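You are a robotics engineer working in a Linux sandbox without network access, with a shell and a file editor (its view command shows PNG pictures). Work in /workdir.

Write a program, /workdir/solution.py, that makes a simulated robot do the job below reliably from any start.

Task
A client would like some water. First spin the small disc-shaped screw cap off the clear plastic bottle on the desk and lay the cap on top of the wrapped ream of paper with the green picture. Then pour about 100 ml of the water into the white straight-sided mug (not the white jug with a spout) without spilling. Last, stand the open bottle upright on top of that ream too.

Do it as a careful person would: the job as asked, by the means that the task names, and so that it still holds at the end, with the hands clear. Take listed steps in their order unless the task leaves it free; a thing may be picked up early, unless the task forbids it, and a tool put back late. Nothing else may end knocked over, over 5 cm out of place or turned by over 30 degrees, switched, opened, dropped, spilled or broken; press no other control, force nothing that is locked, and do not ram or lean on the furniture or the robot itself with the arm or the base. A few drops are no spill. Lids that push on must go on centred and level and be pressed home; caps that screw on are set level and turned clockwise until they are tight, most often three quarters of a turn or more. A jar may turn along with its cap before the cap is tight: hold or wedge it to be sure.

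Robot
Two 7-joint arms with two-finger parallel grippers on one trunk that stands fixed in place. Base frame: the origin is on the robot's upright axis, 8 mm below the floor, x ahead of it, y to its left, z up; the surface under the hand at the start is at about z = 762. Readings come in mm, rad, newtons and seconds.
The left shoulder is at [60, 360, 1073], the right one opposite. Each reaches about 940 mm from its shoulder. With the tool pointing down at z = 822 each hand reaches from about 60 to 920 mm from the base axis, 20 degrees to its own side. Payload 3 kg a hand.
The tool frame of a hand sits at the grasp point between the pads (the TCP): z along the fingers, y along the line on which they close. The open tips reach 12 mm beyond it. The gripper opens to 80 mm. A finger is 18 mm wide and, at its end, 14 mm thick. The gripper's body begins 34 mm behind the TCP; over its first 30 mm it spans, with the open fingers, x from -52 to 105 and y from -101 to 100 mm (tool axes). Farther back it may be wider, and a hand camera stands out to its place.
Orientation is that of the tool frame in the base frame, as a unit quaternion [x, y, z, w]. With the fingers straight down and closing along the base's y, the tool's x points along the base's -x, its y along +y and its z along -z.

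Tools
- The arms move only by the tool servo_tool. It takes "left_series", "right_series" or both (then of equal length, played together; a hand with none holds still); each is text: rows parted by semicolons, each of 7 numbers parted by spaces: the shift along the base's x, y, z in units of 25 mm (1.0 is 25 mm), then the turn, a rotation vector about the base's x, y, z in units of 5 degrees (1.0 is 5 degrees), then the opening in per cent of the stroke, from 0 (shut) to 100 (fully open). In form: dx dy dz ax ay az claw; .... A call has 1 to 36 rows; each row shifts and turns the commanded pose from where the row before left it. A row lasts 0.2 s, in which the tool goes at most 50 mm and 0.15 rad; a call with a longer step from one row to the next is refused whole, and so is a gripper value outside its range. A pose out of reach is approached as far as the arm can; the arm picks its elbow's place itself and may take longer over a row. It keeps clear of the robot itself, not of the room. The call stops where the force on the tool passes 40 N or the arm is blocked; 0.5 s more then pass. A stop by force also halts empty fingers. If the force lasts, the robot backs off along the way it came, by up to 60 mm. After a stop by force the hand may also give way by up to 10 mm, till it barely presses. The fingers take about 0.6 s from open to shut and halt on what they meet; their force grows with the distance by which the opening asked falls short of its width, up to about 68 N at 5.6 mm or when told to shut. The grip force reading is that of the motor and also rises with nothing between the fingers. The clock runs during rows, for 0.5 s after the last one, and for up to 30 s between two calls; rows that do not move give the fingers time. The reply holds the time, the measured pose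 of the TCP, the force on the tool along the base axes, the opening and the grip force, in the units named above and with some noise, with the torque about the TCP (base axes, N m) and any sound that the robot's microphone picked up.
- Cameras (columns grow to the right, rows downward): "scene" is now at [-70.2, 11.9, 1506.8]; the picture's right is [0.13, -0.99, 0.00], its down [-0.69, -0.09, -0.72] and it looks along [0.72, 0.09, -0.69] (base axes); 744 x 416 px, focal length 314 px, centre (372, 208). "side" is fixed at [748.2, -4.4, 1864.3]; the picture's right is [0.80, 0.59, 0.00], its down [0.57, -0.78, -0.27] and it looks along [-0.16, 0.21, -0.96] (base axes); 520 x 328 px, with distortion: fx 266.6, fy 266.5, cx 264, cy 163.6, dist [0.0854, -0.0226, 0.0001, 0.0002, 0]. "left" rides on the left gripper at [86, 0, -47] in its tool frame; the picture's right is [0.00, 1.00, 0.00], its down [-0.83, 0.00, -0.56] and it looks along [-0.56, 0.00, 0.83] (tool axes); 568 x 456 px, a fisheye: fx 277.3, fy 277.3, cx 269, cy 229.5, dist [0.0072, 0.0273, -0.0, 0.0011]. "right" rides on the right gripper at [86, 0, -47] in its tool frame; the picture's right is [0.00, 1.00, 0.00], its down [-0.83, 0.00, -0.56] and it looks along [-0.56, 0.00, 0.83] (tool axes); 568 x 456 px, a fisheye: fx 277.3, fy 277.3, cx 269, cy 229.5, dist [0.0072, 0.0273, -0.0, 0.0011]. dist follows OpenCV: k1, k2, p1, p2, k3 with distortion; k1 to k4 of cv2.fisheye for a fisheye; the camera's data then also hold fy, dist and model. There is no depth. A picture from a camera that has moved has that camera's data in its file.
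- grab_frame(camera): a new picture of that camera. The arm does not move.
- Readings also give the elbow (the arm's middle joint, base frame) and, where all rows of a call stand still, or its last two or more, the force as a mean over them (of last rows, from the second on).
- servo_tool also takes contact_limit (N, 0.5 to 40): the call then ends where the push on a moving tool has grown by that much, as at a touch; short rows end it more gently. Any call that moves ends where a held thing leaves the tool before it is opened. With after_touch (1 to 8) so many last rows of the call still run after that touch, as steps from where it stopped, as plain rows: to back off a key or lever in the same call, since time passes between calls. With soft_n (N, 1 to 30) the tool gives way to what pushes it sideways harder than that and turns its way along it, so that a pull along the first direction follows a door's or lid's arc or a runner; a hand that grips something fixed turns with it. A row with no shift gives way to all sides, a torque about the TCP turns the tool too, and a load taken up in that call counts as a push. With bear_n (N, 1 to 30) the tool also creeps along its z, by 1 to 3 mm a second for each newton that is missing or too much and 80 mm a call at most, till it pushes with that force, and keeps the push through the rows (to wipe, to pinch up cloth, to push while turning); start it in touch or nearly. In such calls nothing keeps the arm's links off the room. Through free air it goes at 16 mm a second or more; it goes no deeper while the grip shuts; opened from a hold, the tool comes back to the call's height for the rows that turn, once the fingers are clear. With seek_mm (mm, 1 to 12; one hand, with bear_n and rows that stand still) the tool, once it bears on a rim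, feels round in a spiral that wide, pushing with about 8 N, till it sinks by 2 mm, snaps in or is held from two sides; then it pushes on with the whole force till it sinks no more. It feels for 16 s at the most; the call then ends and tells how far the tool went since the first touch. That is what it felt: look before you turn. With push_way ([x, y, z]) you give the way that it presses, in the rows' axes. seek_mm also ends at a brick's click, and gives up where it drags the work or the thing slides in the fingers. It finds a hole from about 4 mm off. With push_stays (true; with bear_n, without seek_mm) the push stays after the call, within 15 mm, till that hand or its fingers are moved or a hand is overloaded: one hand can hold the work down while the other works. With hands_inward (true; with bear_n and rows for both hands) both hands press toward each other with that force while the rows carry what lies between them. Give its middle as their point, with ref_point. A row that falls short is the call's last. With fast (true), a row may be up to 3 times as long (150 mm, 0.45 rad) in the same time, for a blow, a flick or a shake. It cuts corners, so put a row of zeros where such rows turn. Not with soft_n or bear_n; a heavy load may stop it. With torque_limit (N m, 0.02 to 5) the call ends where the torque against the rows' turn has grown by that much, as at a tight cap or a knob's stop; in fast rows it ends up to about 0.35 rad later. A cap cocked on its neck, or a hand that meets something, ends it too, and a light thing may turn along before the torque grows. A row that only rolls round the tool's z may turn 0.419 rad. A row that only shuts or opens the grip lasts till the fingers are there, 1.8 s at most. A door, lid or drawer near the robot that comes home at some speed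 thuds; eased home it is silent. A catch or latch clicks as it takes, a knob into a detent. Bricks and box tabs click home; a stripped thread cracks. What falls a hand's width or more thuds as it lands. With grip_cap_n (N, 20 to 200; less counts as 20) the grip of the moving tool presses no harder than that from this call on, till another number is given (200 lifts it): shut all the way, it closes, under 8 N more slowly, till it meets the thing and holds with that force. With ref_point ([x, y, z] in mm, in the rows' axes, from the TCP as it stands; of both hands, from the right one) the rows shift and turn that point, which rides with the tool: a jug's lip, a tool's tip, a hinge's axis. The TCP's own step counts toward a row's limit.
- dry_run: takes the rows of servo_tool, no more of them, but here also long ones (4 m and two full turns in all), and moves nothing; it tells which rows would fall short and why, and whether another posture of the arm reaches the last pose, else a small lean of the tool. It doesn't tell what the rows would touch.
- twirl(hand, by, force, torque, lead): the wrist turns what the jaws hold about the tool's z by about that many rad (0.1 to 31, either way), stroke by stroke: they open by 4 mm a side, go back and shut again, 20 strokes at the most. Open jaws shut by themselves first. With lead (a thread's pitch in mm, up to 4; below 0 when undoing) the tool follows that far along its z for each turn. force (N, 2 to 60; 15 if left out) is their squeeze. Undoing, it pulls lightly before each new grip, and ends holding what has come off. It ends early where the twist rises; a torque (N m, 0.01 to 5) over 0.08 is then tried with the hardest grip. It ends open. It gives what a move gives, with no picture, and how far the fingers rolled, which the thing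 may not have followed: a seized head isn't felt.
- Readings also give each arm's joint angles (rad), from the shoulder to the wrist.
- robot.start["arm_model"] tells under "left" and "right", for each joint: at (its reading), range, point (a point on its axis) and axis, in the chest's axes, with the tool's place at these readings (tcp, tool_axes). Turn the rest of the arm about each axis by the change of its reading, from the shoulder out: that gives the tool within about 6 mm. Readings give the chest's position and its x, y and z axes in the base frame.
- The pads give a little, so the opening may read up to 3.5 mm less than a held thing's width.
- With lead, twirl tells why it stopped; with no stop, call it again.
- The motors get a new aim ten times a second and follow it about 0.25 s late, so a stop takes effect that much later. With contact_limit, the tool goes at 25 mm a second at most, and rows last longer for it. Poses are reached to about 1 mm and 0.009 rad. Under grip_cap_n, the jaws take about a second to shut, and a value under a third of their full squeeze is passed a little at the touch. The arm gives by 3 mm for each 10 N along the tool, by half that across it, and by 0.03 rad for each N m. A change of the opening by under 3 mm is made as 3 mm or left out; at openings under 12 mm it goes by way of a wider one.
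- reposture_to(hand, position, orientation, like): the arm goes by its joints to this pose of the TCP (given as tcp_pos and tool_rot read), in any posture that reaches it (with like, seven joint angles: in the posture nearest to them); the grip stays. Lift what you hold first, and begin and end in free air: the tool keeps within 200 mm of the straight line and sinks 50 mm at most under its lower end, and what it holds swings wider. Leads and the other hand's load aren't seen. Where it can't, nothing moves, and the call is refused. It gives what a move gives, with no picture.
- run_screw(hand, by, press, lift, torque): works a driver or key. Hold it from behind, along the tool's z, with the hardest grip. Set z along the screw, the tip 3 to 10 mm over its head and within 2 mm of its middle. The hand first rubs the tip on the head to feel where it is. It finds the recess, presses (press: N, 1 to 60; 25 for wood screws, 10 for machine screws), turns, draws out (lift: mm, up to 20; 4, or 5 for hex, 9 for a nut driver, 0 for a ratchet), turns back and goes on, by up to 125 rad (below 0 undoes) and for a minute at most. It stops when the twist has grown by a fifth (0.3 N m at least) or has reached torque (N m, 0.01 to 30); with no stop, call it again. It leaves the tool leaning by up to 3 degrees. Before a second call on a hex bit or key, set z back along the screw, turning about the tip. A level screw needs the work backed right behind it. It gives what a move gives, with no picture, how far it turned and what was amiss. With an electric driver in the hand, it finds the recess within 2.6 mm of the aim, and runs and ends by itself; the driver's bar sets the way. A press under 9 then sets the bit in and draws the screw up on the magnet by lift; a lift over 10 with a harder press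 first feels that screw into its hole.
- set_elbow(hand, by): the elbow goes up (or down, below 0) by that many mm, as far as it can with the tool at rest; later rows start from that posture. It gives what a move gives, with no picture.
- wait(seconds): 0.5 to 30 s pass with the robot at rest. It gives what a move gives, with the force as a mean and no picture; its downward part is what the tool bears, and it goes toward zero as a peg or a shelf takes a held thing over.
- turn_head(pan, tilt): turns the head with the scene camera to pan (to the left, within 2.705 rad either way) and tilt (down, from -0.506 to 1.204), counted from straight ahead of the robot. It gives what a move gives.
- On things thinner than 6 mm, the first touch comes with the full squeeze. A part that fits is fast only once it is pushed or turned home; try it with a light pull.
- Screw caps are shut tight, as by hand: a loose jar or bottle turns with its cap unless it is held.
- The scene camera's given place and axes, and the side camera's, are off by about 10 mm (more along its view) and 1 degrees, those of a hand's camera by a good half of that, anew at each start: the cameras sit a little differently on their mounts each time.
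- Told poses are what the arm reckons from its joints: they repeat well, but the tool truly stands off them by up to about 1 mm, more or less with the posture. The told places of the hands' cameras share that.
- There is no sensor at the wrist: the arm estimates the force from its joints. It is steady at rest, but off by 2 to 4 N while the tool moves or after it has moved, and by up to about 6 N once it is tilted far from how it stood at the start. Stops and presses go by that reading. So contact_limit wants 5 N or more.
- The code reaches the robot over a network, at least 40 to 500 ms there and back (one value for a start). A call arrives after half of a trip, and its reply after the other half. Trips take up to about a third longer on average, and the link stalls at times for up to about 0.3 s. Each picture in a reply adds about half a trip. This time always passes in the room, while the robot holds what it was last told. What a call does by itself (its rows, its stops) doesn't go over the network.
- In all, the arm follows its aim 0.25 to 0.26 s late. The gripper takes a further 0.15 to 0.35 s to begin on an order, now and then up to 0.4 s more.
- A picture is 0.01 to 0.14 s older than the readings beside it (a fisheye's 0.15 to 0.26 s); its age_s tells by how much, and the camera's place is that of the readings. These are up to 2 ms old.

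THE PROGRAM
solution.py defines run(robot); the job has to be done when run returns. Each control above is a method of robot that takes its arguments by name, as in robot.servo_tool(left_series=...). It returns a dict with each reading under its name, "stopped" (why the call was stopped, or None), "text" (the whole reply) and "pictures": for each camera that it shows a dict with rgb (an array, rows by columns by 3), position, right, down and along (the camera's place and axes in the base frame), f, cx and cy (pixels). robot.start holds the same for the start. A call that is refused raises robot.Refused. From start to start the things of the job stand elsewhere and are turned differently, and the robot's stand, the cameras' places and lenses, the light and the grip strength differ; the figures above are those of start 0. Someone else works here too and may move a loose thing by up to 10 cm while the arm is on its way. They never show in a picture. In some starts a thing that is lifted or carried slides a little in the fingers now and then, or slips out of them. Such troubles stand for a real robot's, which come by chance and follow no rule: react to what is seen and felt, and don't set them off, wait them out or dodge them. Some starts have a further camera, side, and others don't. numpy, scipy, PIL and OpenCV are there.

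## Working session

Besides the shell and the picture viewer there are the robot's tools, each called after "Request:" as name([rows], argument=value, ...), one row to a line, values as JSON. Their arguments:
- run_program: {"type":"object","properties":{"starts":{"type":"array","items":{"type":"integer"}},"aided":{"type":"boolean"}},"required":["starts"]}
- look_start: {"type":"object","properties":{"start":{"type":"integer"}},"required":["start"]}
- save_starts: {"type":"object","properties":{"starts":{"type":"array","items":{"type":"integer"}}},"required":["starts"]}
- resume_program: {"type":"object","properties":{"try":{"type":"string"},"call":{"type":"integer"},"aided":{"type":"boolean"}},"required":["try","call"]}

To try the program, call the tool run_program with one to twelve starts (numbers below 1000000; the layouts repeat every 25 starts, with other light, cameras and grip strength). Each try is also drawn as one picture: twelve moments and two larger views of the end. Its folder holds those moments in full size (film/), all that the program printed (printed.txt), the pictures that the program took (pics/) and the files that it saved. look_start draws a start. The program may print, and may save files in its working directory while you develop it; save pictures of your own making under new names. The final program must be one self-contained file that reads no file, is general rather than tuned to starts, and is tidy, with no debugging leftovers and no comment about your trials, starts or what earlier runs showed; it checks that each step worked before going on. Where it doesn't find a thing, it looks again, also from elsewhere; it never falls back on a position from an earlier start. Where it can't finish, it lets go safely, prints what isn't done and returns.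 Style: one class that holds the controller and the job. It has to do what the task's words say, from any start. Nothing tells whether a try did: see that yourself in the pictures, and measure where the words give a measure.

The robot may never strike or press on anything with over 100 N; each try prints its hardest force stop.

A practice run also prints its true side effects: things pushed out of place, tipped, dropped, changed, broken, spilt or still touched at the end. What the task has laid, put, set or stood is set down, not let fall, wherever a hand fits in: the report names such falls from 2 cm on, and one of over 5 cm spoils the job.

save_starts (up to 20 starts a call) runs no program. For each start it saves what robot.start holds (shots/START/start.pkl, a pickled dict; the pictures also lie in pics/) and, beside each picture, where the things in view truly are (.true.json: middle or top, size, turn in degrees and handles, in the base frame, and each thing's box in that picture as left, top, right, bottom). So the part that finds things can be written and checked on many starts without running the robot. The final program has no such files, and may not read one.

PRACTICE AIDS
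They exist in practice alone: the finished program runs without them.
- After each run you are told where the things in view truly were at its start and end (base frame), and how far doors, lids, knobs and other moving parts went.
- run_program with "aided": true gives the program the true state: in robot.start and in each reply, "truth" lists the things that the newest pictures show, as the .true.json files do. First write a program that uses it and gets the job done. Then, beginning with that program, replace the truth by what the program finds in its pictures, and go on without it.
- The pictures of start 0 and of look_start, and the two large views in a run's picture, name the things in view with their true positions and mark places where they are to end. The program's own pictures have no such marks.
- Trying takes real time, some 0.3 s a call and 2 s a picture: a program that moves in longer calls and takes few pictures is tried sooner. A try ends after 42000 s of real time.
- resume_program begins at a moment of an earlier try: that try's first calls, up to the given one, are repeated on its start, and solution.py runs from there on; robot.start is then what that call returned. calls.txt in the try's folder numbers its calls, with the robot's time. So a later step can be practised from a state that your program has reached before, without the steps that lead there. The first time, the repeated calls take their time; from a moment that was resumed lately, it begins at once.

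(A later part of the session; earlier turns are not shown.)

Request:
run_program(starts=[108,5,18,23,16,17], aided=true)

```text
start 108: the program ran to its end; ended at 172 s after 73 calls; force stops 0; side effects: water bottle was dropped, not set down; picture: runs/011_start108/film.png
truly, at the start (base frame, mm): water bottle middle [833.0, -108.0, 860.0], turned -168.0 degrees; paper ream middle [757.0, -458.0, 787.0], turned -130.0 degrees; mug middle [687.0, -221.0, 808.0], turned -128.0 degrees; lid middle [833.0, -108.0, 956.0], turned -168.0 degrees; computer monitor power key middle [931.0, 226.0, 911.0], slid to -0.0 (shut 0.0, open 2.0)
truly, at the end (base frame, mm): water bottle middle [540.0, -1.0, 100.0], turned 146.0 degrees; paper ream middle [757.0, -458.0, 787.0], turned -130.0 degrees; mug middle [687.0, -221.0, 808.0], turned -128.0 degrees
truly, parts that move: computer monitor power key slides from 0 (shut) to 2 (open) mm: -0 at the start, -0 to -0 on the way, -0 at the end; fee adding machine one key slides from 0 (shut) to 2 (open) mm: -0 at the start, -0 to -0 on the way, -0 at the end; fee adding machine two key slides from 0 (shut) to 2 (open) mm: -0 at the start, -0 to -0 on the way, -0 at the end; fee adding machine three key slides from 0 (shut) to 2 (open) mm: -0 at the start, -0 to -0 on the way, -0 at the end; fee adding machine reset key slides from 0 (shut) to 2 (open) mm: -0 at the start, -0 to -0 on the way, -0 at the end; fee adding machine four key slides from 0 (shut) to 2 (open) mm: -0 at the start, -0 to -0 on the way, -0 at the end; fee adding machine five key slides from 0 (shut) to 2 (open) mm: -0 at the start, -0 to -0 on the way, -0 at the end; notary seal press lever turns from 0 (shut) to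 52 (open) degrees: -0 at the start, -0 to -0 on the way, -0 at the end

start 5: the program ran to its end; ended at 173 s after 69 calls; force stops 0; side effects: none; picture: runs/011_start5/film.png
truly, at the start (base frame, mm): water bottle middle [489.0, 487.0, 850.0], turned -114.0 degrees; paper ream middle [785.0, 60.0, 777.0], turned -70.0 degrees; mug middle [733.0, 376.0, 798.0], turned 40.0 degrees; lid middle [489.0, 487.0, 946.0], turned -114.0 degrees; computer monitor power key middle [429.0, 686.0, 901.0], slid to -0.0 (shut 0.0, open 2.0); computer monitor middle [680.0, 818.0, 1032.0], turned 31.0 degrees
truly, at the end (base frame, mm): water bottle middle [785.0, 57.0, 902.0], turned -123.0 degrees; paper ream middle [785.0, 60.0, 777.0], turned -70.0 degrees; mug middle [733.0, 376.0, 798.0], turned 40.0 degrees; lid middle [702.0, 130.0, 809.0], turned 110.0 degrees; paper napkin middle [621.0, -317.0, 753.0], its own corners [[524.0, -250.0, 745.0], [522.0, -377.0, 748.0], [721.0, -379.0, 751.0], [723.0, -264.0, 753.0]], 97% lying open; milk jug middle [975.0, 67.0, 801.0], turned 97.0 degrees; notary seal press lever middle [1157.0, 165.0, 1002.0], turned to -0.0 degrees (shut 0.0, open 52.0); fee adding machine middle [994.0, 432.0, 761.0], turned 89.0 degrees; paper slip middle [810.0, -207.0, 751.0], its own corners [[781.0, -173.0, 751.0], [790.0, -247.0, 751.0], [839.0, -241.0, 751.0], [830.0, -167.0, 751.0]], 100% lying open; notary seal press middle [1134.0, 162.0, 841.0], turned 97.0 degrees; notary seal press ram middle [1156.0, 165.0, 827.0], slid to -0.0 (shut 0.0, open 37.0); pen middle [829.0, -454.0, 756.0], turned -89.0 degrees
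truly, parts that move: computer monitor power key slides from 0 (shut) to 2 (open) mm: -0 at the start, -0 to -0 on the way, -0 at the end; fee adding machine one key slides from 0 (shut) to 2 (open) mm: -0 at the start, -0 to -0 on the way, -0 at the end; fee adding machine four key slides from 0 (shut) to 2 (open) mm: -0 at the start, -0 to -0 on the way, -0 at the end; fee adding machine two key slides from 0 (shut) to 2 (open) mm: -0 at the start, -0 to -0 on the way, -0 at the end; fee adding machine seven key slides from 0 (shut) to 2 (open) mm: -0 at the start, -0 to -0 on the way, -0 at the end; fee adding machine five key slides from 0 (shut) to 2 (open) mm: -0 at the start, -0 to -0 on the way, -0 at the end; fee adding machine three key slides from 0 (shut) to 2 (open) mm: -0 at the start, -0 to -0 on the way, -0 at the end; fee adding machine minus key slides from 0 (shut) to 2 (open) mm: -0 at the start, -0 to -0 on the way, -0 at the end

start 18: the program ran to its end; ended at 171 s after 71 calls; force stops 0; side effects: none; picture: runs/011_start18/film.png
truly, at the start (base frame, mm): water bottle middle [830.0, 137.0, 861.0], turned 31.0 degrees; paper ream middle [832.0, -109.0, 788.0], turned -95.0 degrees; mug middle [692.0, 135.0, 809.0], turned 110.0 degrees; computer monitor power key middle [582.0, 551.0, 912.0], slid to -0.0 (shut 0.0, open 2.0); lid middle [830.0, 137.0, 957.0], turned 31.0 degrees
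truly, at the end (base frame, mm): water bottle middle [815.0, -67.0, 913.0], turned 52.0 degrees; paper ream middle [832.0, -109.0, 788.0], turned -95.0 degrees; mug middle [692.0, 135.0, 809.0], turned 110.0 degrees; lid middle [774.0, 6.0, 820.0], turned 20.0 degrees; paper napkin middle [593.0, -471.0, 764.0], its own corners [[509.0, -387.0, 756.0], [485.0, -512.0, 759.0], [681.0, -549.0, 762.0], [703.0, -436.0, 764.0]], 97% lying open; milk jug middle [1010.0, -155.0, 812.0], turned 87.0 degrees; paper slip middle [799.0, -396.0, 762.0], its own corners [[776.0, -357.0, 762.0], [771.0, -432.0, 762.0], [821.0, -435.0, 762.0], [826.0, -360.0, 762.0]], 100% lying open; fee adding machine middle [1093.0, 201.0, 772.0], turned 79.0 degrees; notary seal press lever middle [1206.0, -91.0, 1013.0], turned to -0.0 degrees (shut 0.0, open 52.0)
truly, parts that move: computer monitor power key slides from 0 (shut) to 2 (open) mm: -0 at the start, -0 to -0 on the way, -0 at the end; fee adding machine one key slides from 0 (shut) to 2 (open) mm: -0 at the start, -0 to -0 on the way, -0 at the end; fee adding machine two key slides from 0 (shut) to 2 (open) mm: -0 at the start, -0 to -0 on the way, -0 at the end; fee adding machine three key slides from 0 (shut) to 2 (open) mm: -0 at the start, -0 to -0 on the way, -0 at the end; fee adding machine four key slides from 0 (shut) to 2 (open) mm: -0 at the start, -0 to -0 on the way, -0 at the end; fee adding machine five key slides from 0 (shut) to 2 (open) mm: -0 at the start, -0 to -0 on the way, -0 at the end; fee adding machine six key slides from 0 (shut) to 2 (open) mm: -0 at the start, -0 to -0 on the way, -0 at the end; fee adding machine reset key slides from 0 (shut) to 2 (open) mm: -0 at the start, -0 to -0 on the way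, -0 at the end

start 23: the program ran to its end; ended at 178 s after 69 calls; force stops 0; side effects: none; picture: runs/011_start23/film.png
truly, at the start (base frame, mm): water bottle middle [796.0, 68.0, 854.0], turned -95.0 degrees; paper ream middle [715.0, -195.0, 781.0], turned 83.0 degrees; mug middle [500.0, 137.0, 802.0], turned -123.0 degrees; lid middle [796.0, 68.0, 950.0], turned -95.0 degrees; computer monitor power key middle [514.0, 530.0, 905.0], slid to -0.0 (shut 0.0, open 2.0); paper slip middle [670.0, -429.0, 755.0], its own corners [[649.0, -388.0, 755.0], [640.0, -463.0, 755.0], [690.0, -469.0, 755.0], [699.0, -395.0, 755.0]], 100% lying open; paper napkin middle [460.0, -490.0, 757.0], its own corners [[381.0, -402.0, 749.0], [349.0, -525.0, 752.0], [542.0, -574.0, 755.0], [571.0, -463.0, 757.0]], 97% lying open
truly, at the end (base frame, mm): water bottle middle [697.0, -172.0, 906.0], turned -79.0 degrees; paper ream middle [715.0, -195.0, 781.0], turned 83.0 degrees; mug middle [500.0, 137.0, 802.0], turned -123.0 degrees; lid middle [677.0, -90.0, 813.0], turned 169.0 degrees; paper napkin middle [460.0, -490.0, 757.0], its own corners [[381.0, -402.0, 749.0], [349.0, -525.0, 752.0], [542.0, -574.0, 755.0], [571.0, -463.0, 757.0]], 97% lying open; paper slip middle [670.0, -429.0, 755.0], its own corners [[649.0, -388.0, 755.0], [640.0, -463.0, 755.0], [690.0, -469.0, 755.0], [699.0, -395.0, 755.0]], 100% lying open; milk jug middle [896.0, -202.0, 805.0], turned 83.0 degrees; fee adding machine one key middle [988.0, 111.0, 778.0], slid to -0.0 (shut 0.0, open 2.0); notary seal press lever middle [1095.0, -151.0, 1006.0], turned to -0.0 degrees (shut 0.0, open 52.0); fee adding machine four key middle [1007.0, 106.0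, 778.0], slid to -0.0 (shut 0.0, open 2.0); fee adding machine two key middle [993.0, 132.0, 778.0], slid to -0.0 (shut 0.0, open 2.0); fee adding machine seven key middle [1025.0, 101.0, 778.0], slid to -0.0 (shut 0.0, open 2.0); fee adding machine five key middle [1012.0, 127.0, 778.0], slid to -0.0 (shut 0.0, open 2.0); fee adding machine three key middle [999.0, 152.0, 778.0], slid to -0.0 (shut 0.0, open 2.0); pen middle [629.0, -673.0, 760.0], turned -103.0 degrees; notary seal press middle [1073.0, -148.0, 845.0], turned 83.0 degrees
truly, parts that move: computer monitor power key slides from 0 (shut) to 2 (open) mm: -0 at the start, -0 to -0 on the way, -0 at the end; fee adding machine one key slides from 0 (shut) to 2 (open) mm: -0 at the start, -0 to -0 on the way, -0 at the end; fee adding machine two key slides from 0 (shut) to 2 (open) mm: -0 at the start, -0 to -0 on the way, -0 at the end; fee adding machine four key slides from 0 (shut) to 2 (open) mm: -0 at the start, -0 to -0 on the way, -0 at the end; fee adding machine three key slides from 0 (shut) to 2 (open) mm: -0 at the start, -0 to -0 on the way, -0 at the end; fee adding machine five key slides from 0 (shut) to 2 (open) mm: -0 at the start, -0 to -0 on the way, -0 at the end; fee adding machine six key slides from 0 (shut) to 2 (open) mm: -0 at the start, -0 to -0 on the way, -0 at the end; fee adding machine seven key slides from 0 (shut) to 2 (open) mm: -0 at the start, -0 to -0 on the way, -0 at the end

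start 16: the program ran to its end; ended at 169 s after 69 calls; force stops 0; side effects: none; picture: runs/011_start16/film.png
truly, at the start (base frame, mm): water bottle middle [728.0, 339.0, 864.0], turned -131.0 degrees; paper ream middle [879.0, 14.0, 791.0], turned -93.0 degrees; mug middle [680.0, 160.0, 812.0], turned -91.0 degrees; lid middle [728.0, 339.0, 960.0], turned -131.0 degrees; computer monitor power key middle [605.0, 665.0, 915.0], slid to -0.0 (shut 0.0, open 2.0)
truly, at the end (base frame, mm): water bottle middle [859.0, 26.0, 916.0], turned -122.0 degrees; paper ream middle [879.0, 14.0, 791.0], turned -93.0 degrees; mug middle [680.0, 160.0, 812.0], turned -91.0 degrees; lid middle [835.0, 107.0, 823.0], turned -166.0 degrees; paper napkin middle [653.0, -356.0, 767.0], its own corners [[566.0, -275.0, 759.0], [546.0, -401.0, 761.0], [743.0, -431.0, 765.0], [761.0, -317.0, 767.0]], 97% lying open; milk jug middle [1058.0, -25.0, 815.0], turned 89.0 degrees; fee adding machine middle [1129.0, 334.0, 775.0], turned 81.0 degrees; notary seal press lever middle [1251.0, 46.0, 1015.0], turned to -0.0 degrees (shut 0.0, open 52.0)
truly, parts that move: computer monitor power key slides from 0 (shut) to 2 (open) mm: -0 at the start, -0 to -0 on the way, -0 at the end; fee adding machine two key slides from 0 (shut) to 2 (open) mm: -0 at the start, -0 to -0 on the way, -0 at the end; fee adding machine one key slides from 0 (shut) to 2 (open) mm: -0 at the start, -0 to -0 on the way, -0 at the end; fee adding machine three key slides from 0 (shut) to 2 (open) mm: -0 at the start, -0 to -0 on the way, -0 at the end; fee adding machine reset key slides from 0 (shut) to 2 (open) mm: -0 at the start, -0 to -0 on the way, -0 at the end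; fee adding machine four key slides from 0 (shut) to 2 (open) mm: -0 at the start, -0 to -0 on the way, -0 at the end; fee adding machine five key slides from 0 (shut) to 2 (open) mm: -0 at the start, -0 to -0 on the way, -0 at the end; fee adding machine seven key slides from 0 (shut) to 2 (open) mm: -0 at the start, -0 to -0 on the way, -0 at the end

start 17: the program ran to its end; ended at 191 s after 69 calls; force stops 0; side effects: water bottle broken; picture: runs/011_start17/film.png
truly, at the start (base frame, mm): water bottle middle [582.0, 437.0, 854.0], turned 34.0 degrees; paper ream middle [845.0, 39.0, 781.0], turned -80.0 degrees; mug middle [822.0, 298.0, 803.0], turned -9.0 degrees; lid middle [582.0, 437.0, 951.0], turned 34.0 degrees; computer monitor power key middle [551.0, 668.0, 905.0], slid to -0.0 (shut 0.0, open 2.0)
truly, at the end (base frame, mm): water bottle middle [821.0, 41.0, 906.0], turned 38.0 degrees; paper ream middle [845.0, 39.0, 781.0], turned -80.0 degrees; mug middle [822.0, 298.0, 803.0], turned -9.0 degrees; lid middle [779.0, 117.0, 813.0], turned -70.0 degrees; paper napkin middle [667.0, -347.0, 757.0], its own corners [[574.0, -273.0, 750.0], [563.0, -399.0, 752.0], [762.0, -416.0, 755.0], [772.0, -301.0, 757.0]], 97% lying open; milk jug middle [1049.0, 10.0, 805.0], turned 93.0 degrees; fee adding machine middle [1095.0, 372.0, 765.0], turned 85.0 degrees; notary seal press lever middle [1237.0, 94.0, 1006.0], turned to -0.0 degrees (shut 0.0, open 52.0)
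truly, parts that move: computer monitor power key slides from 0 (shut) to 2 (open) mm: -0 at the start, -0 to -0 on the way, -0 at the end; fee adding machine one key slides from 0 (shut) to 2 (open) mm: -0 at the start, -0 to -0 on the way, -0 at the end; fee adding machine two key slides from 0 (shut) to 2 (open) mm: -0 at the start, -0 to -0 on the way, -0 at the end; fee adding machine four key slides from 0 (shut) to 2 (open) mm: -0 at the start, -0 to -0 on the way, -0 at the end; fee adding machine five key slides from 0 (shut) to 2 (open) mm: -0 at the start, -0 to -0 on the way, -0 at the end; fee adding machine three key slides from 0 (shut) to 2 (open) mm: -0 at the start, -0 to -0 on the way, -0 at the end; fee adding machine seven key slides from 0 (shut) to 2 (open) mm: -0 at the start, -0 to -0 on the way, -0 at the end; fee adding machine six key slides from 0 (shut) to 2 (open) mm: -0 at the start, -0 to -0 on the way, -0 at the end
```

```bash
cd /workdir && ls && cat solution.py && cat dev.py
```

```text
__pycache__
dev.py
mont.py
mp.py
pics
runs
shots
solution.py
start0
summ.py
summ2.py
t1.py
t2.py
t3.py
v
import sys; sys.path.insert(0,'/workdir')
from dev import *
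class M(Dev):
    def __init__(s,r):
        super().__init__(r); s.aim={h:s.pose(h) for h in('left','right')}; s.claw=dict(left=100,right=100); s.log=open('log.txt','w'); s.t0=time.time()
    def P(s,*a): print(*a,file=s.log,flush=True)
    def go(s,h,*path,v=45,w=.14,rest=2,**kw):
        p,R=s.aim[h]; rows=[]
        for p1,R1 in path:
            p1=np.array(p1,float); d=p1-p; a=logR(R1@R.T); n=max(2,int(np.ceil(1.5*max(np.linalg.norm(d)/v,np.linalg.norm(a)/w))))
            u=np.linspace(0,1,n+1)
            rows+=[np.r_[d*k/25,np.degrees(a)*k/5,s.claw[h]] for k in np.diff(u*u*(3-2*u))]; p,R=p1,R1
        rows+=[np.r_[np.zeros(6),s.claw[h]]]*rest
        for i in range(0,len(rows),36):
            o=s.note(s.r.servo_tool(**{h+'_series':s.txt(rows[i:i+36])},**kw))
            if o['stopped']: break
        pm,Rm=s.pose(h); s.aim[h]=(pm,Rm) if o['stopped'] else (p,R)
        b=s.truth['water bottle']
        s.P(f"{h[0]} t={s.s['time']} rt={time.time()-s.t0:.0f} p={pm.round()} e={np.linalg.norm(p-pm):.1f} {np.linalg.norm(logR(R@Rm.T)):.3f} q={s.q(h).round(2)} Fz={s.s[h+'_contact_force'][2]} w={s.s[h+'_grip_width']} b={b['centre']},{b['tilt']} {(o['stopped'] or '')[:70]}")
    def ok(s,h,*path):
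        p,R=s.aim[h]; rows=[]
        for p1,R1 in path: rows.append(np.r_[(p1-p)/25,np.degrees(logR(R1@R.T))/5,s.claw[h]]); p,R=p1,R1
        o=s.r.dry_run(**{h+'_series':s.txt(rows)}); s.P('  dry',o['text'])
        return 'would fall short' not in o['text']
    def grip(s,h,c,f=40):
        s.claw[h]=c; s.note(s.r.servo_tool(**{h+'_series':s.txt([[0]*6+[c]]*(5 if c==0 else 2))},grip_cap_n=f)); s.P('grip',h,s.s['time'],s.s[h+'_grip_width'],s.s[h+'_finger_force'])
def run(robot):
    d=M(robot); T=lambda n:np.array(d.truth[n]['centre']); z0=d.truth['mug']['foot_top_z'][0]
    X,Y,g=('left','right',1) if T('paper ream')[1]>-300 else ('right','left',-1)
    S=np.array([60,360*g,0]); rad=lambda p:np.degrees(np.arctan2(p[1]-S[1],p[0]-S[0]))
    V=lambda x,y,z:np.array([x,y*g,z],float)
    d.go(Y,(V(430,-330,1150),pitch(180,90)))
    d.go(X,(V(480,300,1150),pitch(180,90)))
    for p,a,t in ((V(480,300,1120),180,110),(V(620,260,1100),170,62),(V(660,120,1100),-120,60),(V(650,280,1120),115,80)):
        d.go(X,(p,pitch(a*g,t))); d.grab(X,'survey')
    d.grab('scene','survey')
    st=V(540,0,z0+130)
    d.go(Y,(V(480,-300,1120),pitch(90*g,90)),(st+V(0,-200,60),pitch(90*g,0)))
    b=T('lid'); lean=np.clip((np.linalg.norm((b-S)[:2])-760)/3,0,35); R=pitch(rad(b)+180,90+lean)
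    d.go(X,(b-hd(np.radians(rad(b)))*40+UP*100,R)); d.grab(X,'bot1'); b=T('lid')
    d.go(X,(b+UP*40,R)); d.grab(X,'bot2'); b=T('lid')
    d.go(X,(b+UP*3,R),v=15); d.grab(X,'bot3')
    d.grip(X,0)
    d.go(X,(b+UP*133,R),(st+UP*198,pitch(180,90+lean)),v=30); d.grab(X,'hang')
    d.go(Y,(st+V(0,-70,60),pitch(90*g,0)));d.go(Y,(st+V(0,-3,60),pitch(90*g,0)),v=12)
    d.grip(Y,0); d.grip(X,100)
    d.go(X,(st+UP*240,pitch(180,90+lean)),(st+V(-20,0,245),pitch(180,90))); d.grab(X,'capst')
    b=T('lid')
    d.go(X,(b+UP*30,pitch(180,90)),(b+UP*7,pitch(180,90)),v=15); d.grip(X,0)
    o=d.note(robot.twirl(hand=X,by=-12,force=30,torque=1.5,lead=-3)); d.P(o['text'].split('\n')[-3:],o['stopped'],d.s['time']); d.aim[X]=d.pose(X)
    p,R=d.aim[X]; d.go(X,(p+UP*40,R),v=10); d.grab(X,'capoff')
    park=(V(450,-330,z0+190),pitch(65*g,0))
    d.go(Y,park,v=30)
    r=T('paper ream'); yaw=np.radians(d.truth['paper ream']['yaw'])
    G=[(r+hd(yaw)*u+hd(yaw+np.pi/2)*v+UP*26,min(150-abs(u),106-abs(v))) for u in range(-110,111,10) for v in range(-70,71,10)]
    far=lambda p:np.linalg.norm((p-S)[:2])
    _,bs,cs=min(((max(0,far(p)-790)+max(0,far(q)-760)+2*max(0,85-m)+2*max(0,55-n)+.05*np.linalg.norm(p-r)+.02*far(q),p,q) for p,m in G if m>=55 for q,n in G if np.linalg.norm(p-q)>85),key=lambda x:x[0])
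    d.P('spots',bs,far(bs),cs,far(cs))
    lean=np.clip((far(cs)-770)/3,0,20); R=pitch(rad(cs)+180,90+lean)
    d.go(X,(cs-hd(np.radians(rad(cs)))*60+UP*220,R)); d.grab(X,'ream')
    d.go(X,(cs+UP*80,R),(cs+UP*28,R)); d.go(X,(cs+UP*2,R),v=3,contact_limit=6,rest=0)
    d.grip(X,70); d.go(X,(cs+UP*60,R)); d.claw[X]=100; d.grab(X,'caplaid')
    RL=pitch(-90*g,0)
    d.go(X,(cs-hd(np.radians(rad(cs)))*60+UP*220,R),(V(560,200,1080),pitch(-100*g,90)),(st+V(0,120,110),RL))
    d.go(Y,(st+V(0,-3,60),pitch(90*g,0)),v=30); d.grab(X,'side1')
    d.go(X,(st+V(0,60,130),RL)); d.grab(X,'side2'); b=T('water bottle')-UP*99
    d.go(X,(b+V(0,3,119),RL),v=12); d.grip(X,0); d.grip(Y,100)
    d.go(Y,(st+V(0,-80,60),pitch(90*g,0)),v=20); d.go(Y,park); d.grab(X,'inhand')
    m=T('mug'); m[2]=z0+95
    def P(t,h,back=12):
        R=pitch(az,t); return m+UP*h-back*hd(np.radians(az))-R@[79,0,3+13],R
    for da in (-65,-80,-50,-95):
        az=rad(m)+da*g
        if d.ok(X,P(50,160,50),P(77,32),P(100,8)): break
    d.go(X,P(50,160,50),v=30,w=.08); d.grab(X,'mug1'); m[:2]=T('mug')[:2]
    d.go(X,P(65,85,25),v=20,w=.08); d.grab(X,'mug2')
    if startno()%3==0:
        d.go(X,P(77,32),v=20,w=.08); d.grab(X,'mug3')
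    d.go(X,P(50,160,50),v=30,w=.1)
    def Q(h,back=0):
        R=pitch(az,0); return bs+UP*(119+h)-R[:,2]*(3+back),R
    for da in (-55,-45,-35,-65,-25):
        az=rad(bs)+da*g
        if d.ok(X,Q(110,100),Q(20),Q(-10),Q(0,80)): break
    d.go(X,Q(110,100),v=30,w=.08); d.grab(X,'ream2'); d.grab('scene','ream2')
    d.go(X,Q(70),Q(12),v=25); d.go(X,Q(-10),v=3,contact_limit=6,rest=0)
    d.grip(X,100); p,R=d.aim[X]; d.go(X,(p-R[:,2]*80,R),v=15); d.grab(X,'stood'); d.go(X,(p-R[:,2]*120+UP*80,R)); d.grab(X,'end')
import numpy as np, pickle, cv2, time
from scipy.spatial.transform import Rotation as Rot
np.set_printoptions(precision=3,suppress=True,linewidth=200)
def rv(v): return cv2.Rodrigues(np.asarray(v,float))[0]
def logR(R): return Rot.from_matrix(R).as_rotvec()
def unit(v): v=np.asarray(v,float); return v/np.linalg.norm(v)
UP=np.array([0,0,1.])
def hd(a): return np.array([np.cos(a),np.sin(a),0])
def frame(z,x):
    z=unit(z); x=unit(np.asarray(x,float)-np.dot(x,z)*z); return np.column_stack([x,np.cross(z,x),z])
class Arm:
    def __init__(s,m,cp,ca):
        A=np.array(ca).T; cp=np.array(cp)
        s.at=np.array(m['at']); s.lo,s.hi=np.array(m['range']).T
        s.pt=np.array(m['point'])@A.T+cp; s.ax=np.array([unit(a) for a in m['axis']])@A.T
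        s.tcp=A@m['tcp']+cp; s.R=A@Rot.from_matrix(np.array(m['tool_axes']).T).as_matrix()
    def fk(s,q):
        R=np.eye(3);t=np.zeros(3);P=np.empty((7,3));X=np.empty((7,3))
        for i in range(7):
            P[i]=R@s.pt[i]+t; X[i]=R@s.ax[i]
            R=R@rv(s.ax[i]*(q[i]-s.at[i])); t=P[i]-R@s.pt[i]
        return R@s.tcp+t,R@s.R,P,X
class Dev:
    def __init__(s,robot):
        s.r=robot; s.s=dict(robot.start); s.n=0; s.truth={}; s.note(robot.start)
    def note(s,o):
        s.s.update(o)
        for t in o.get('truth',[]) or []:
            if isinstance(t,dict): s.truth[t['name']]=t
        return o
    def pose(s,h): return np.array(s.s[h+'_tcp_pos'],float),Rot.from_quat(s.s[h+'_tool_rot']).as_matrix()
    def q(s,h): return np.array(s.s[h+'_joint angles'])
    def rows(s,h,path,claw,v=40,w=0.12):
        p,R=s.pose(h); out=[]
        for p1,R1 in path:
            d=np.asarray(p1)-p; a=logR(R1@R.T); n=max(1,int(np.ceil(max(np.linalg.norm(d)/v,np.linalg.norm(a)/w))))
            out+=[np.r_[d/n/25,np.degrees(a)/n/5,claw]]*n; p,R=np.asarray(p1,float),R1
        return out
    def txt(s,rows): return ';'.join(' '.join(f'{x:.4f}' for x in r) for r in rows)
    def move(s,h,path,claw,v=40,w=0.12,**kw):
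        rows=s.rows(h,path,claw,v,w)
        for i in range(0,len(rows),36):
            o=s.note(s.r.servo_tool(**{h+'_series':s.txt(rows[i:i+36])},**kw))
            if o['stopped']: break
        p,R=s.pose(h)
        print(f"mv {h} t={s.s['time']} p={p} e={np.linalg.norm(p-path[-1][0]):.1f} {np.linalg.norm(logR(R@path[-1][1].T)):.3f} q={s.q(h)} F={s.s[h+'_contact_force']} T={s.s[h+'_ft_torque']} w={s.s[h+'_grip_width']} gf={s.s[h+'_finger_force']} stop={o['stopped']}")
        return o
    def grab(s,c,tag=''):
        o=s.note(s.r.grab_frame(camera=c)); p=o['pictures'][c]
        s.n+=1
        pickle.dump(dict(pic=p,truth=s.truth,state={k:v for k,v in s.s.items() if k not in('pictures','truth')}),open(f'f{s.n:03d}_{c}_{tag}.pkl','wb'))
        return p
def jac(p,P,X): return np.vstack([np.cross(X,p-P).T/1000,X.T])
def ik(arm,q,p,R,it=100,margin=0.0):
    q=np.array(q,float)
    for _ in range(it):
        p0,R0,P,X=arm.fk(q); e=np.r_[(p-p0)/1000,cv2.Rodrigues(R@R0.T)[0].ravel()]
        if np.abs(e).max()<2e-4: return q,True
        J=jac(p0,P,X); dq=J.T@np.linalg.solve(J@J.T+1e-4*np.eye(6),e)
        hit=((q+dq>arm.hi-margin)|(q+dq<arm.lo+margin))
        if hit.any():
            fix=np.where(hit,np.clip(q+dq,arm.lo+margin,arm.hi-margin)-q,0); J2=J*~hit
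            dq=fix+J2.T@np.linalg.solve(J2@J2.T+1e-4*np.eye(6),e-J@fix)
        q=np.clip(q+dq*min(1,0.4/np.abs(dq).max()),arm.lo+margin,arm.hi-margin)
    return q,False
def arms(start): return {h:Arm(start['arm_model'][h],start['chest position'],start['chest axes']) for h in('left','right')}
def sols(arm,p,R,n=60,seed=0):
    g=np.random.default_rng(seed);out=[]
    for _ in range(n):
        q,ok=ik(arm,g.uniform(arm.lo,arm.hi)*[.5,.6,.5,1,1,1,1],p,R,60)
        if ok: out.append(q)
    return out
def marg(arm,q): return np.minimum(q-arm.lo,arm.hi-q).min()
def grip(d,h,claw,cap=None,n=8):
    kw={} if cap is None else dict(grip_cap_n=cap)
    o=d.note(d.r.servo_tool(**{h+'_series':';'.join([f'0 0 0 0 0 0 {claw}']*n)},**kw))
    print('grip',h,d.s['time'],d.s[h+'_grip_width'],d.s[h+'_finger_force'],[d.s.get(k+'_mean force') for k in('left','right')],o['stopped']); return o
def project(pic,P):
    P=np.asarray(P,float)-pic['position']; x,y,z=P@pic['right'],P@pic['down'],P@pic['along']
    if pic.get('model')=='fisheye':
        r=np.hypot(x,y)+1e-9; t=np.arctan2(r,z); k=pic['dist']; t2=t*t
        s=t*(1+t2*(k[0]+t2*(k[1]+t2*(k[2]+t2*k[3]))))/r
        return np.stack([pic['cx']+pic['f']*x*s,pic['cy']+pic['fy']*y*s],-1)
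    x,y=x/z,y/z
    if 'dist' in pic:
        k=pic['dist'];r2=x*x+y*y;s=1+k[0]*r2+k[1]*r2*r2;x,y=x*s,y*s
    return np.stack([pic['cx']+pic['f']*x,pic['cy']+pic.get('fy',pic['f'])*y],-1)
def sample(pic,P,img=None,off=0.0):
    uv=project(pic,P).astype(np.float32)-off
    return cv2.remap(pic['rgb'] if img is None else img,uv[...,0],uv[...,1],cv2.INTER_CUBIC)
def L(f): return pickle.load(open(f,'rb'))
def pitch(az,t): return frame(hd(np.radians(az))*np.cos(np.radians(t))-UP*np.sin(np.radians(t)),hd(np.radians(az))*np.sin(np.radians(t))+UP*np.cos(np.radians(t)))
def startno():
    import os; return int(os.getcwd().split('start')[-1])
```

```bash
cd /workdir && ls runs | head -80 && ls runs/011_start108 && cut -c1-330 runs/011_start108/log.txt | head -120
```

```text
004_start0
005_start0
006_start0
007_start0
007_start1
007_start10
007_start11
007_start12
007_start13
007_start14
007_start2
007_start3
007_start4
007_start5
007_start9
008_start0
009_start0
010_start0
011_start108
011_start16
011_start17
011_start18
011_start23
011_start5
calls.txt
f001_right_survey.pkl
f002_right_survey.pkl
f003_right_survey.pkl
f004_right_survey.pkl
f005_scene_survey.pkl
f006_right_bot1.pkl
f007_right_bot2.pkl
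f008_right_bot3.pkl
f009_right_hang.pkl
f010_right_capst.pkl
f011_right_capoff.pkl
f012_right_ream.pkl
f013_right_caplaid.pkl
f014_right_side1.pkl
f015_right_side2.pkl
f016_right_inhand.pkl
f017_right_mug1.pkl
f018_right_mug2.pkl
f019_right_mug3.pkl
f020_right_ream2.pkl
f021_scene_ream2.pkl
f022_right_stood.pkl
f023_right_end.pkl
film
film.png
log.txt
pics
printed.txt
solution.py
l t=3.1 rt=3 p=[ 430.  330. 1149.] e=0.7 0.002 q=[ 0.18 -0.6  -0.08  2.44 -0.04  1.3   0.13] Fz=-1.6 w=80.0 b=[833.0, -108.0, 860.0],0 
r t=4.7 rt=5 p=[ 480. -301. 1150.] e=1.0 0.000 q=[ 0.05 -0.43  0.08  2.3   0.04  1.26  0.11] Fz=-0.4 w=80.0 b=[833.0, -108.0, 860.0],0 
r t=6.6 rt=7 p=[ 479. -300. 1120.] e=1.1 0.004 q=[ 0.05 -0.6   0.1   2.63  0.02  0.77  0.13] Fz=-0.4 w=80.0 b=[833.0, -108.0, 860.0],0 
r t=9.9 rt=12 p=[ 620. -261. 1100.] e=1.1 0.006 q=[ 0.08  0.38  0.12  1.43 -0.03  1.82  0.02] Fz=0.5 w=80.0 b=[833.0, -108.0, 860.0],0 
r t=14.1 rt=17 p=[ 660. -120. 1100.] e=0.5 0.003 q=[0.18 0.37 0.07 1.52 0.48 1.43 1.18] Fz=-1.4 w=80.0 b=[833.0, -108.0, 860.0],0 
r t=20.3 rt=24 p=[ 650. -281. 1120.] e=0.8 0.003 q=[ 0.01  0.18  0.18  1.7  -0.18  1.37 -0.9 ] Fz=-1.4 w=80.0 b=[833.0, -108.0, 860.0],0 
l t=28.8 rt=35 p=[540. 200. 951.] e=0.6 0.004 q=[-0.06  0.39 -0.05  2.28  1.48  1.64  0.47] Fz=-2.1 w=80.0 b=[833.0, -108.0, 860.0],0 
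r t=32.2 rt=39 p=[ 795. -121. 1056.] e=0.8 0.004 q=[ 0.21  0.57  0.13  1.4  -0.09  0.87  0.04] Fz=-0.6 w=80.0 b=[833.0, -108.0, 860.0],0 
r t=34.1 rt=43 p=[ 832. -109.  996.] e=1.1 0.005 q=[ 0.23  0.78  0.12  1.2  -0.1   0.86  0.04] Fz=0.2 w=80.0 b=[833.0, -108.0, 860.0],0 
r t=36.3 rt=46 p=[ 833. -109.  959.] e=1.0 0.004 q=[ 0.23  0.82  0.12  1.23 -0.11  0.79  0.05] Fz=0.3 w=80.0 b=[833.0, -108.0, 860.0],0 
grip right 40.2 30.8 38.0
r t=45.9 rt=69 p=[ 540.   -1. 1089.] e=0.8 0.003 q=[ 0.51  0.03  0.17  2.06 -0.27  0.83  0.85] Fz=-2.3 w=30.8 b=[540.0, -1.0, 989.0],0 
l t=48.3 rt=84 p=[540.  70. 951.] e=0.3 0.004 q=[0.09 0.4  0.1  2.26 1.72 1.45 0.47] Fz=-1.1 w=80.0 b=[540.0, -1.0, 989.0],0 
l t=51.1 rt=100 p=[540.   3. 950.] e=0.6 0.004 q=[0.2  0.44 0.14 2.2  1.83 1.37 0.47] Fz=-2.3 w=80.0 b=[540.0, -1.0, 989.0],0 
grip left 54.0 56.5 36.2
grip right 55.7 79.6 0.1
r t=58.0 rt=118 p=[ 520.   -0. 1136.] e=0.8 0.007 q=[ 0.5   0.07  0.17  1.81 -0.02  1.26  0.67] Fz=-0.1 w=79.6 b=[540.0, -1.0, 990.0],0 
r t=60.5 rt=124 p=[ 540.   -2. 1093.] e=1.0 0.007 q=[ 0.49  0.14  0.16  1.84 -0.03  1.16  0.66] Fz=0.9 w=79.6 b=[540.0, -1.0, 990.0],0 
grip right 64.0 30.6 36.9
['fingers rolled: -7.156', 'strokes: 3', 'stopped: it has come off its thread and is still held'] it has come off its thread and is still held 88.3
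r t=90.8 rt=198 p=[ 541.   -1. 1142.] e=0.3 0.000 q=[ 0.22  0.13  0.44  1.73 -0.05  1.29 -3.34] Fz=-1.2 w=30.8 b=[540.0, -1.0, 990.0],0 
l t=95.5 rt=212 p=[450. 329. 950.] e=1.0 0.003 q=[-0.25  0.13 -0.23  2.71  1.54  1.61  0.3 ] Fz=-2.7 w=56.1 b=[451.0, 326.0, 989.0],0 
spots [ 757. -458.  813.] 703.8558090972895 [ 660.847 -494.805  813.   ] 615.7834637313872
r t=100.5 rt=228 p=[ 565. -190. 1098.] e=301.3 1.237 q=[-0.75  1.7   2.17  1.94 -1.46  2.18 -3.64] Fz=-0.3 w=30.8 b=[451.0, 326.0, 989.0],0 
r t=102.6 rt=235 p=[ 568. -192. 1086.] e=400.5 1.245 q=[-0.76  1.73  2.16  1.96 -1.48  2.17 -3.64] Fz=-0.1 w=30.8 b=[451.0, 326.0, 989.0],0 
r t=106.0 rt=244 p=[ 568. -191. 1060.] e=401.1 1.245 q=[-0.81  1.73  2.09  2.   -1.49  2.11 -3.65] Fz=-0.2 w=30.8 b=[451.0, 326.0, 989.0],0 
grip right 107.7 55.6 0.1
r t=109.2 rt=252 p=[ 569. -192. 1118.] e=400.4 1.245 q=[-0.72  1.68  2.21  1.89 -1.45  2.21 -3.64] Fz=-0.1 w=55.6 b=[451.0, 326.0, 989.0],0 
r t=118.4 rt=275 p=[ 448.  183. 1246.] e=400.8 1.240 q=[-0.4   1.45  1.69  1.96 -1.54  0.06 -1.78] Fz=-1.5 w=79.6 b=[452.0, 326.0, 990.0],0 
l t=122.8 rt=286 p=[540.   3. 950.] e=0.8 0.000 q=[0.17 0.44 0.17 2.2  1.82 1.36 0.46] Fz=-2.6 w=56.1 b=[452.0, 326.0, 990.0],0 
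r t=124.0 rt=290 p=[ 448.  188. 1248.] e=348.8 1.240 q=[-0.38  1.45  1.69  1.95 -1.54  0.06 -1.78] Fz=-1.1 w=79.6 b=[452.0, 326.0, 990.0],0 
r t=126.6 rt=297 p=[ 448.  188. 1248.] e=273.5 1.240 q=[-0.38  1.45  1.69  1.95 -1.54  0.06 -1.78] Fz=-1.0 w=79.6 b=[452.0, 326.0, 990.0],0 
grip right 130.9 0.0 0.0
grip left 132.5 80.0 0.0
l t=134.8 rt=322 p=[540.  80. 951.] e=0.5 0.000 q=[0.1  0.4  0.07 2.27 1.7  1.48 0.47] Fz=-3.5 w=80.0 b=[452.0, 326.0, 990.0],0 
l t=137.7 rt=329 p=[450. 330. 951.] e=0.1 0.004 q=[-0.25  0.13 -0.24  2.71  1.54  1.62  0.3 ] Fz=-2.3 w=80.0 b=[540.0, -1.0, 100.0],0 
  dry every row is in reach
r t=146.8 rt=353 p=[ 656. -474. 1216.] e=273.6 1.239 q=[-1.4   1.31  1.94  1.56 -0.68  1.55 -2.88] Fz=-0.4 w=0.0 b=[540.0, -1.0, 100.0],0 
r t=149.1 rt=360 p=[ 660. -456. 1160.] e=273.0 1.241 q=[-1.38  1.22  1.86  1.64 -0.82  1.56 -2.85] Fz=-0.3 w=0.0 b=[540.0, -1.0, 100.0],0 
r t=151.2 rt=366 p=[ 663. -446. 1124.] e=273.3 1.241 q=[-1.35  1.13  1.78  1.69 -0.92  1.56 -2.82] Fz=-0.7 w=0.0 b=[540.0, -1.0, 100.0],0 
r t=154.2 rt=374 p=[ 657. -473. 1215.] e=273.0 1.241 q=[-1.4   1.31  1.94  1.56 -0.69  1.56 -2.88] Fz=-0.8 w=0.0 b=[540.0, -1.0, 100.0],0 
  dry every row is in reach
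r t=159.2 rt=387 p=[ 682. -668. 1280.] e=273.6 1.239 q=[-1.63  1.51  1.89  1.6  -0.21  0.87 -3.05] Fz=-0.9 w=0.0 b=[540.0, -1.0, 100.0],0 
r t=163.0 rt=398 p=[ 751. -594. 1182.] e=273.6 1.239 q=[-1.51  1.56  1.74  1.68 -0.19  0.66 -3.2 ] Fz=0.1 w=0.0 b=[540.0, -1.0, 100.0],0 
r t=165.9 rt=406 p=[ 750. -595. 1160.] e=273.9 1.239 q=[-1.52  1.59  1.72  1.69 -0.2   0.66 -3.22] Fz=0.0 w=0.0 b=[540.0, -1.0, 100.0],0 
grip right 167.6 79.6 0.0
r t=170.2 rt=416 p=[ 696. -653. 1160.] e=273.8 1.239 q=[-1.68  1.57  1.71  1.73 -0.12  0.78 -3.27] Fz=-0.6 w=79.6 b=[540.0, -1.0, 100.0],0 
r t=172.1 rt=422 p=[ 668. -683. 1240.] e=274.2 1.239 q=[-1.71  1.49  1.81  1.65 -0.09  0.87 -3.18] Fz=-1.2 w=79.6 b=[540.0, -1.0, 100.0],0 
```

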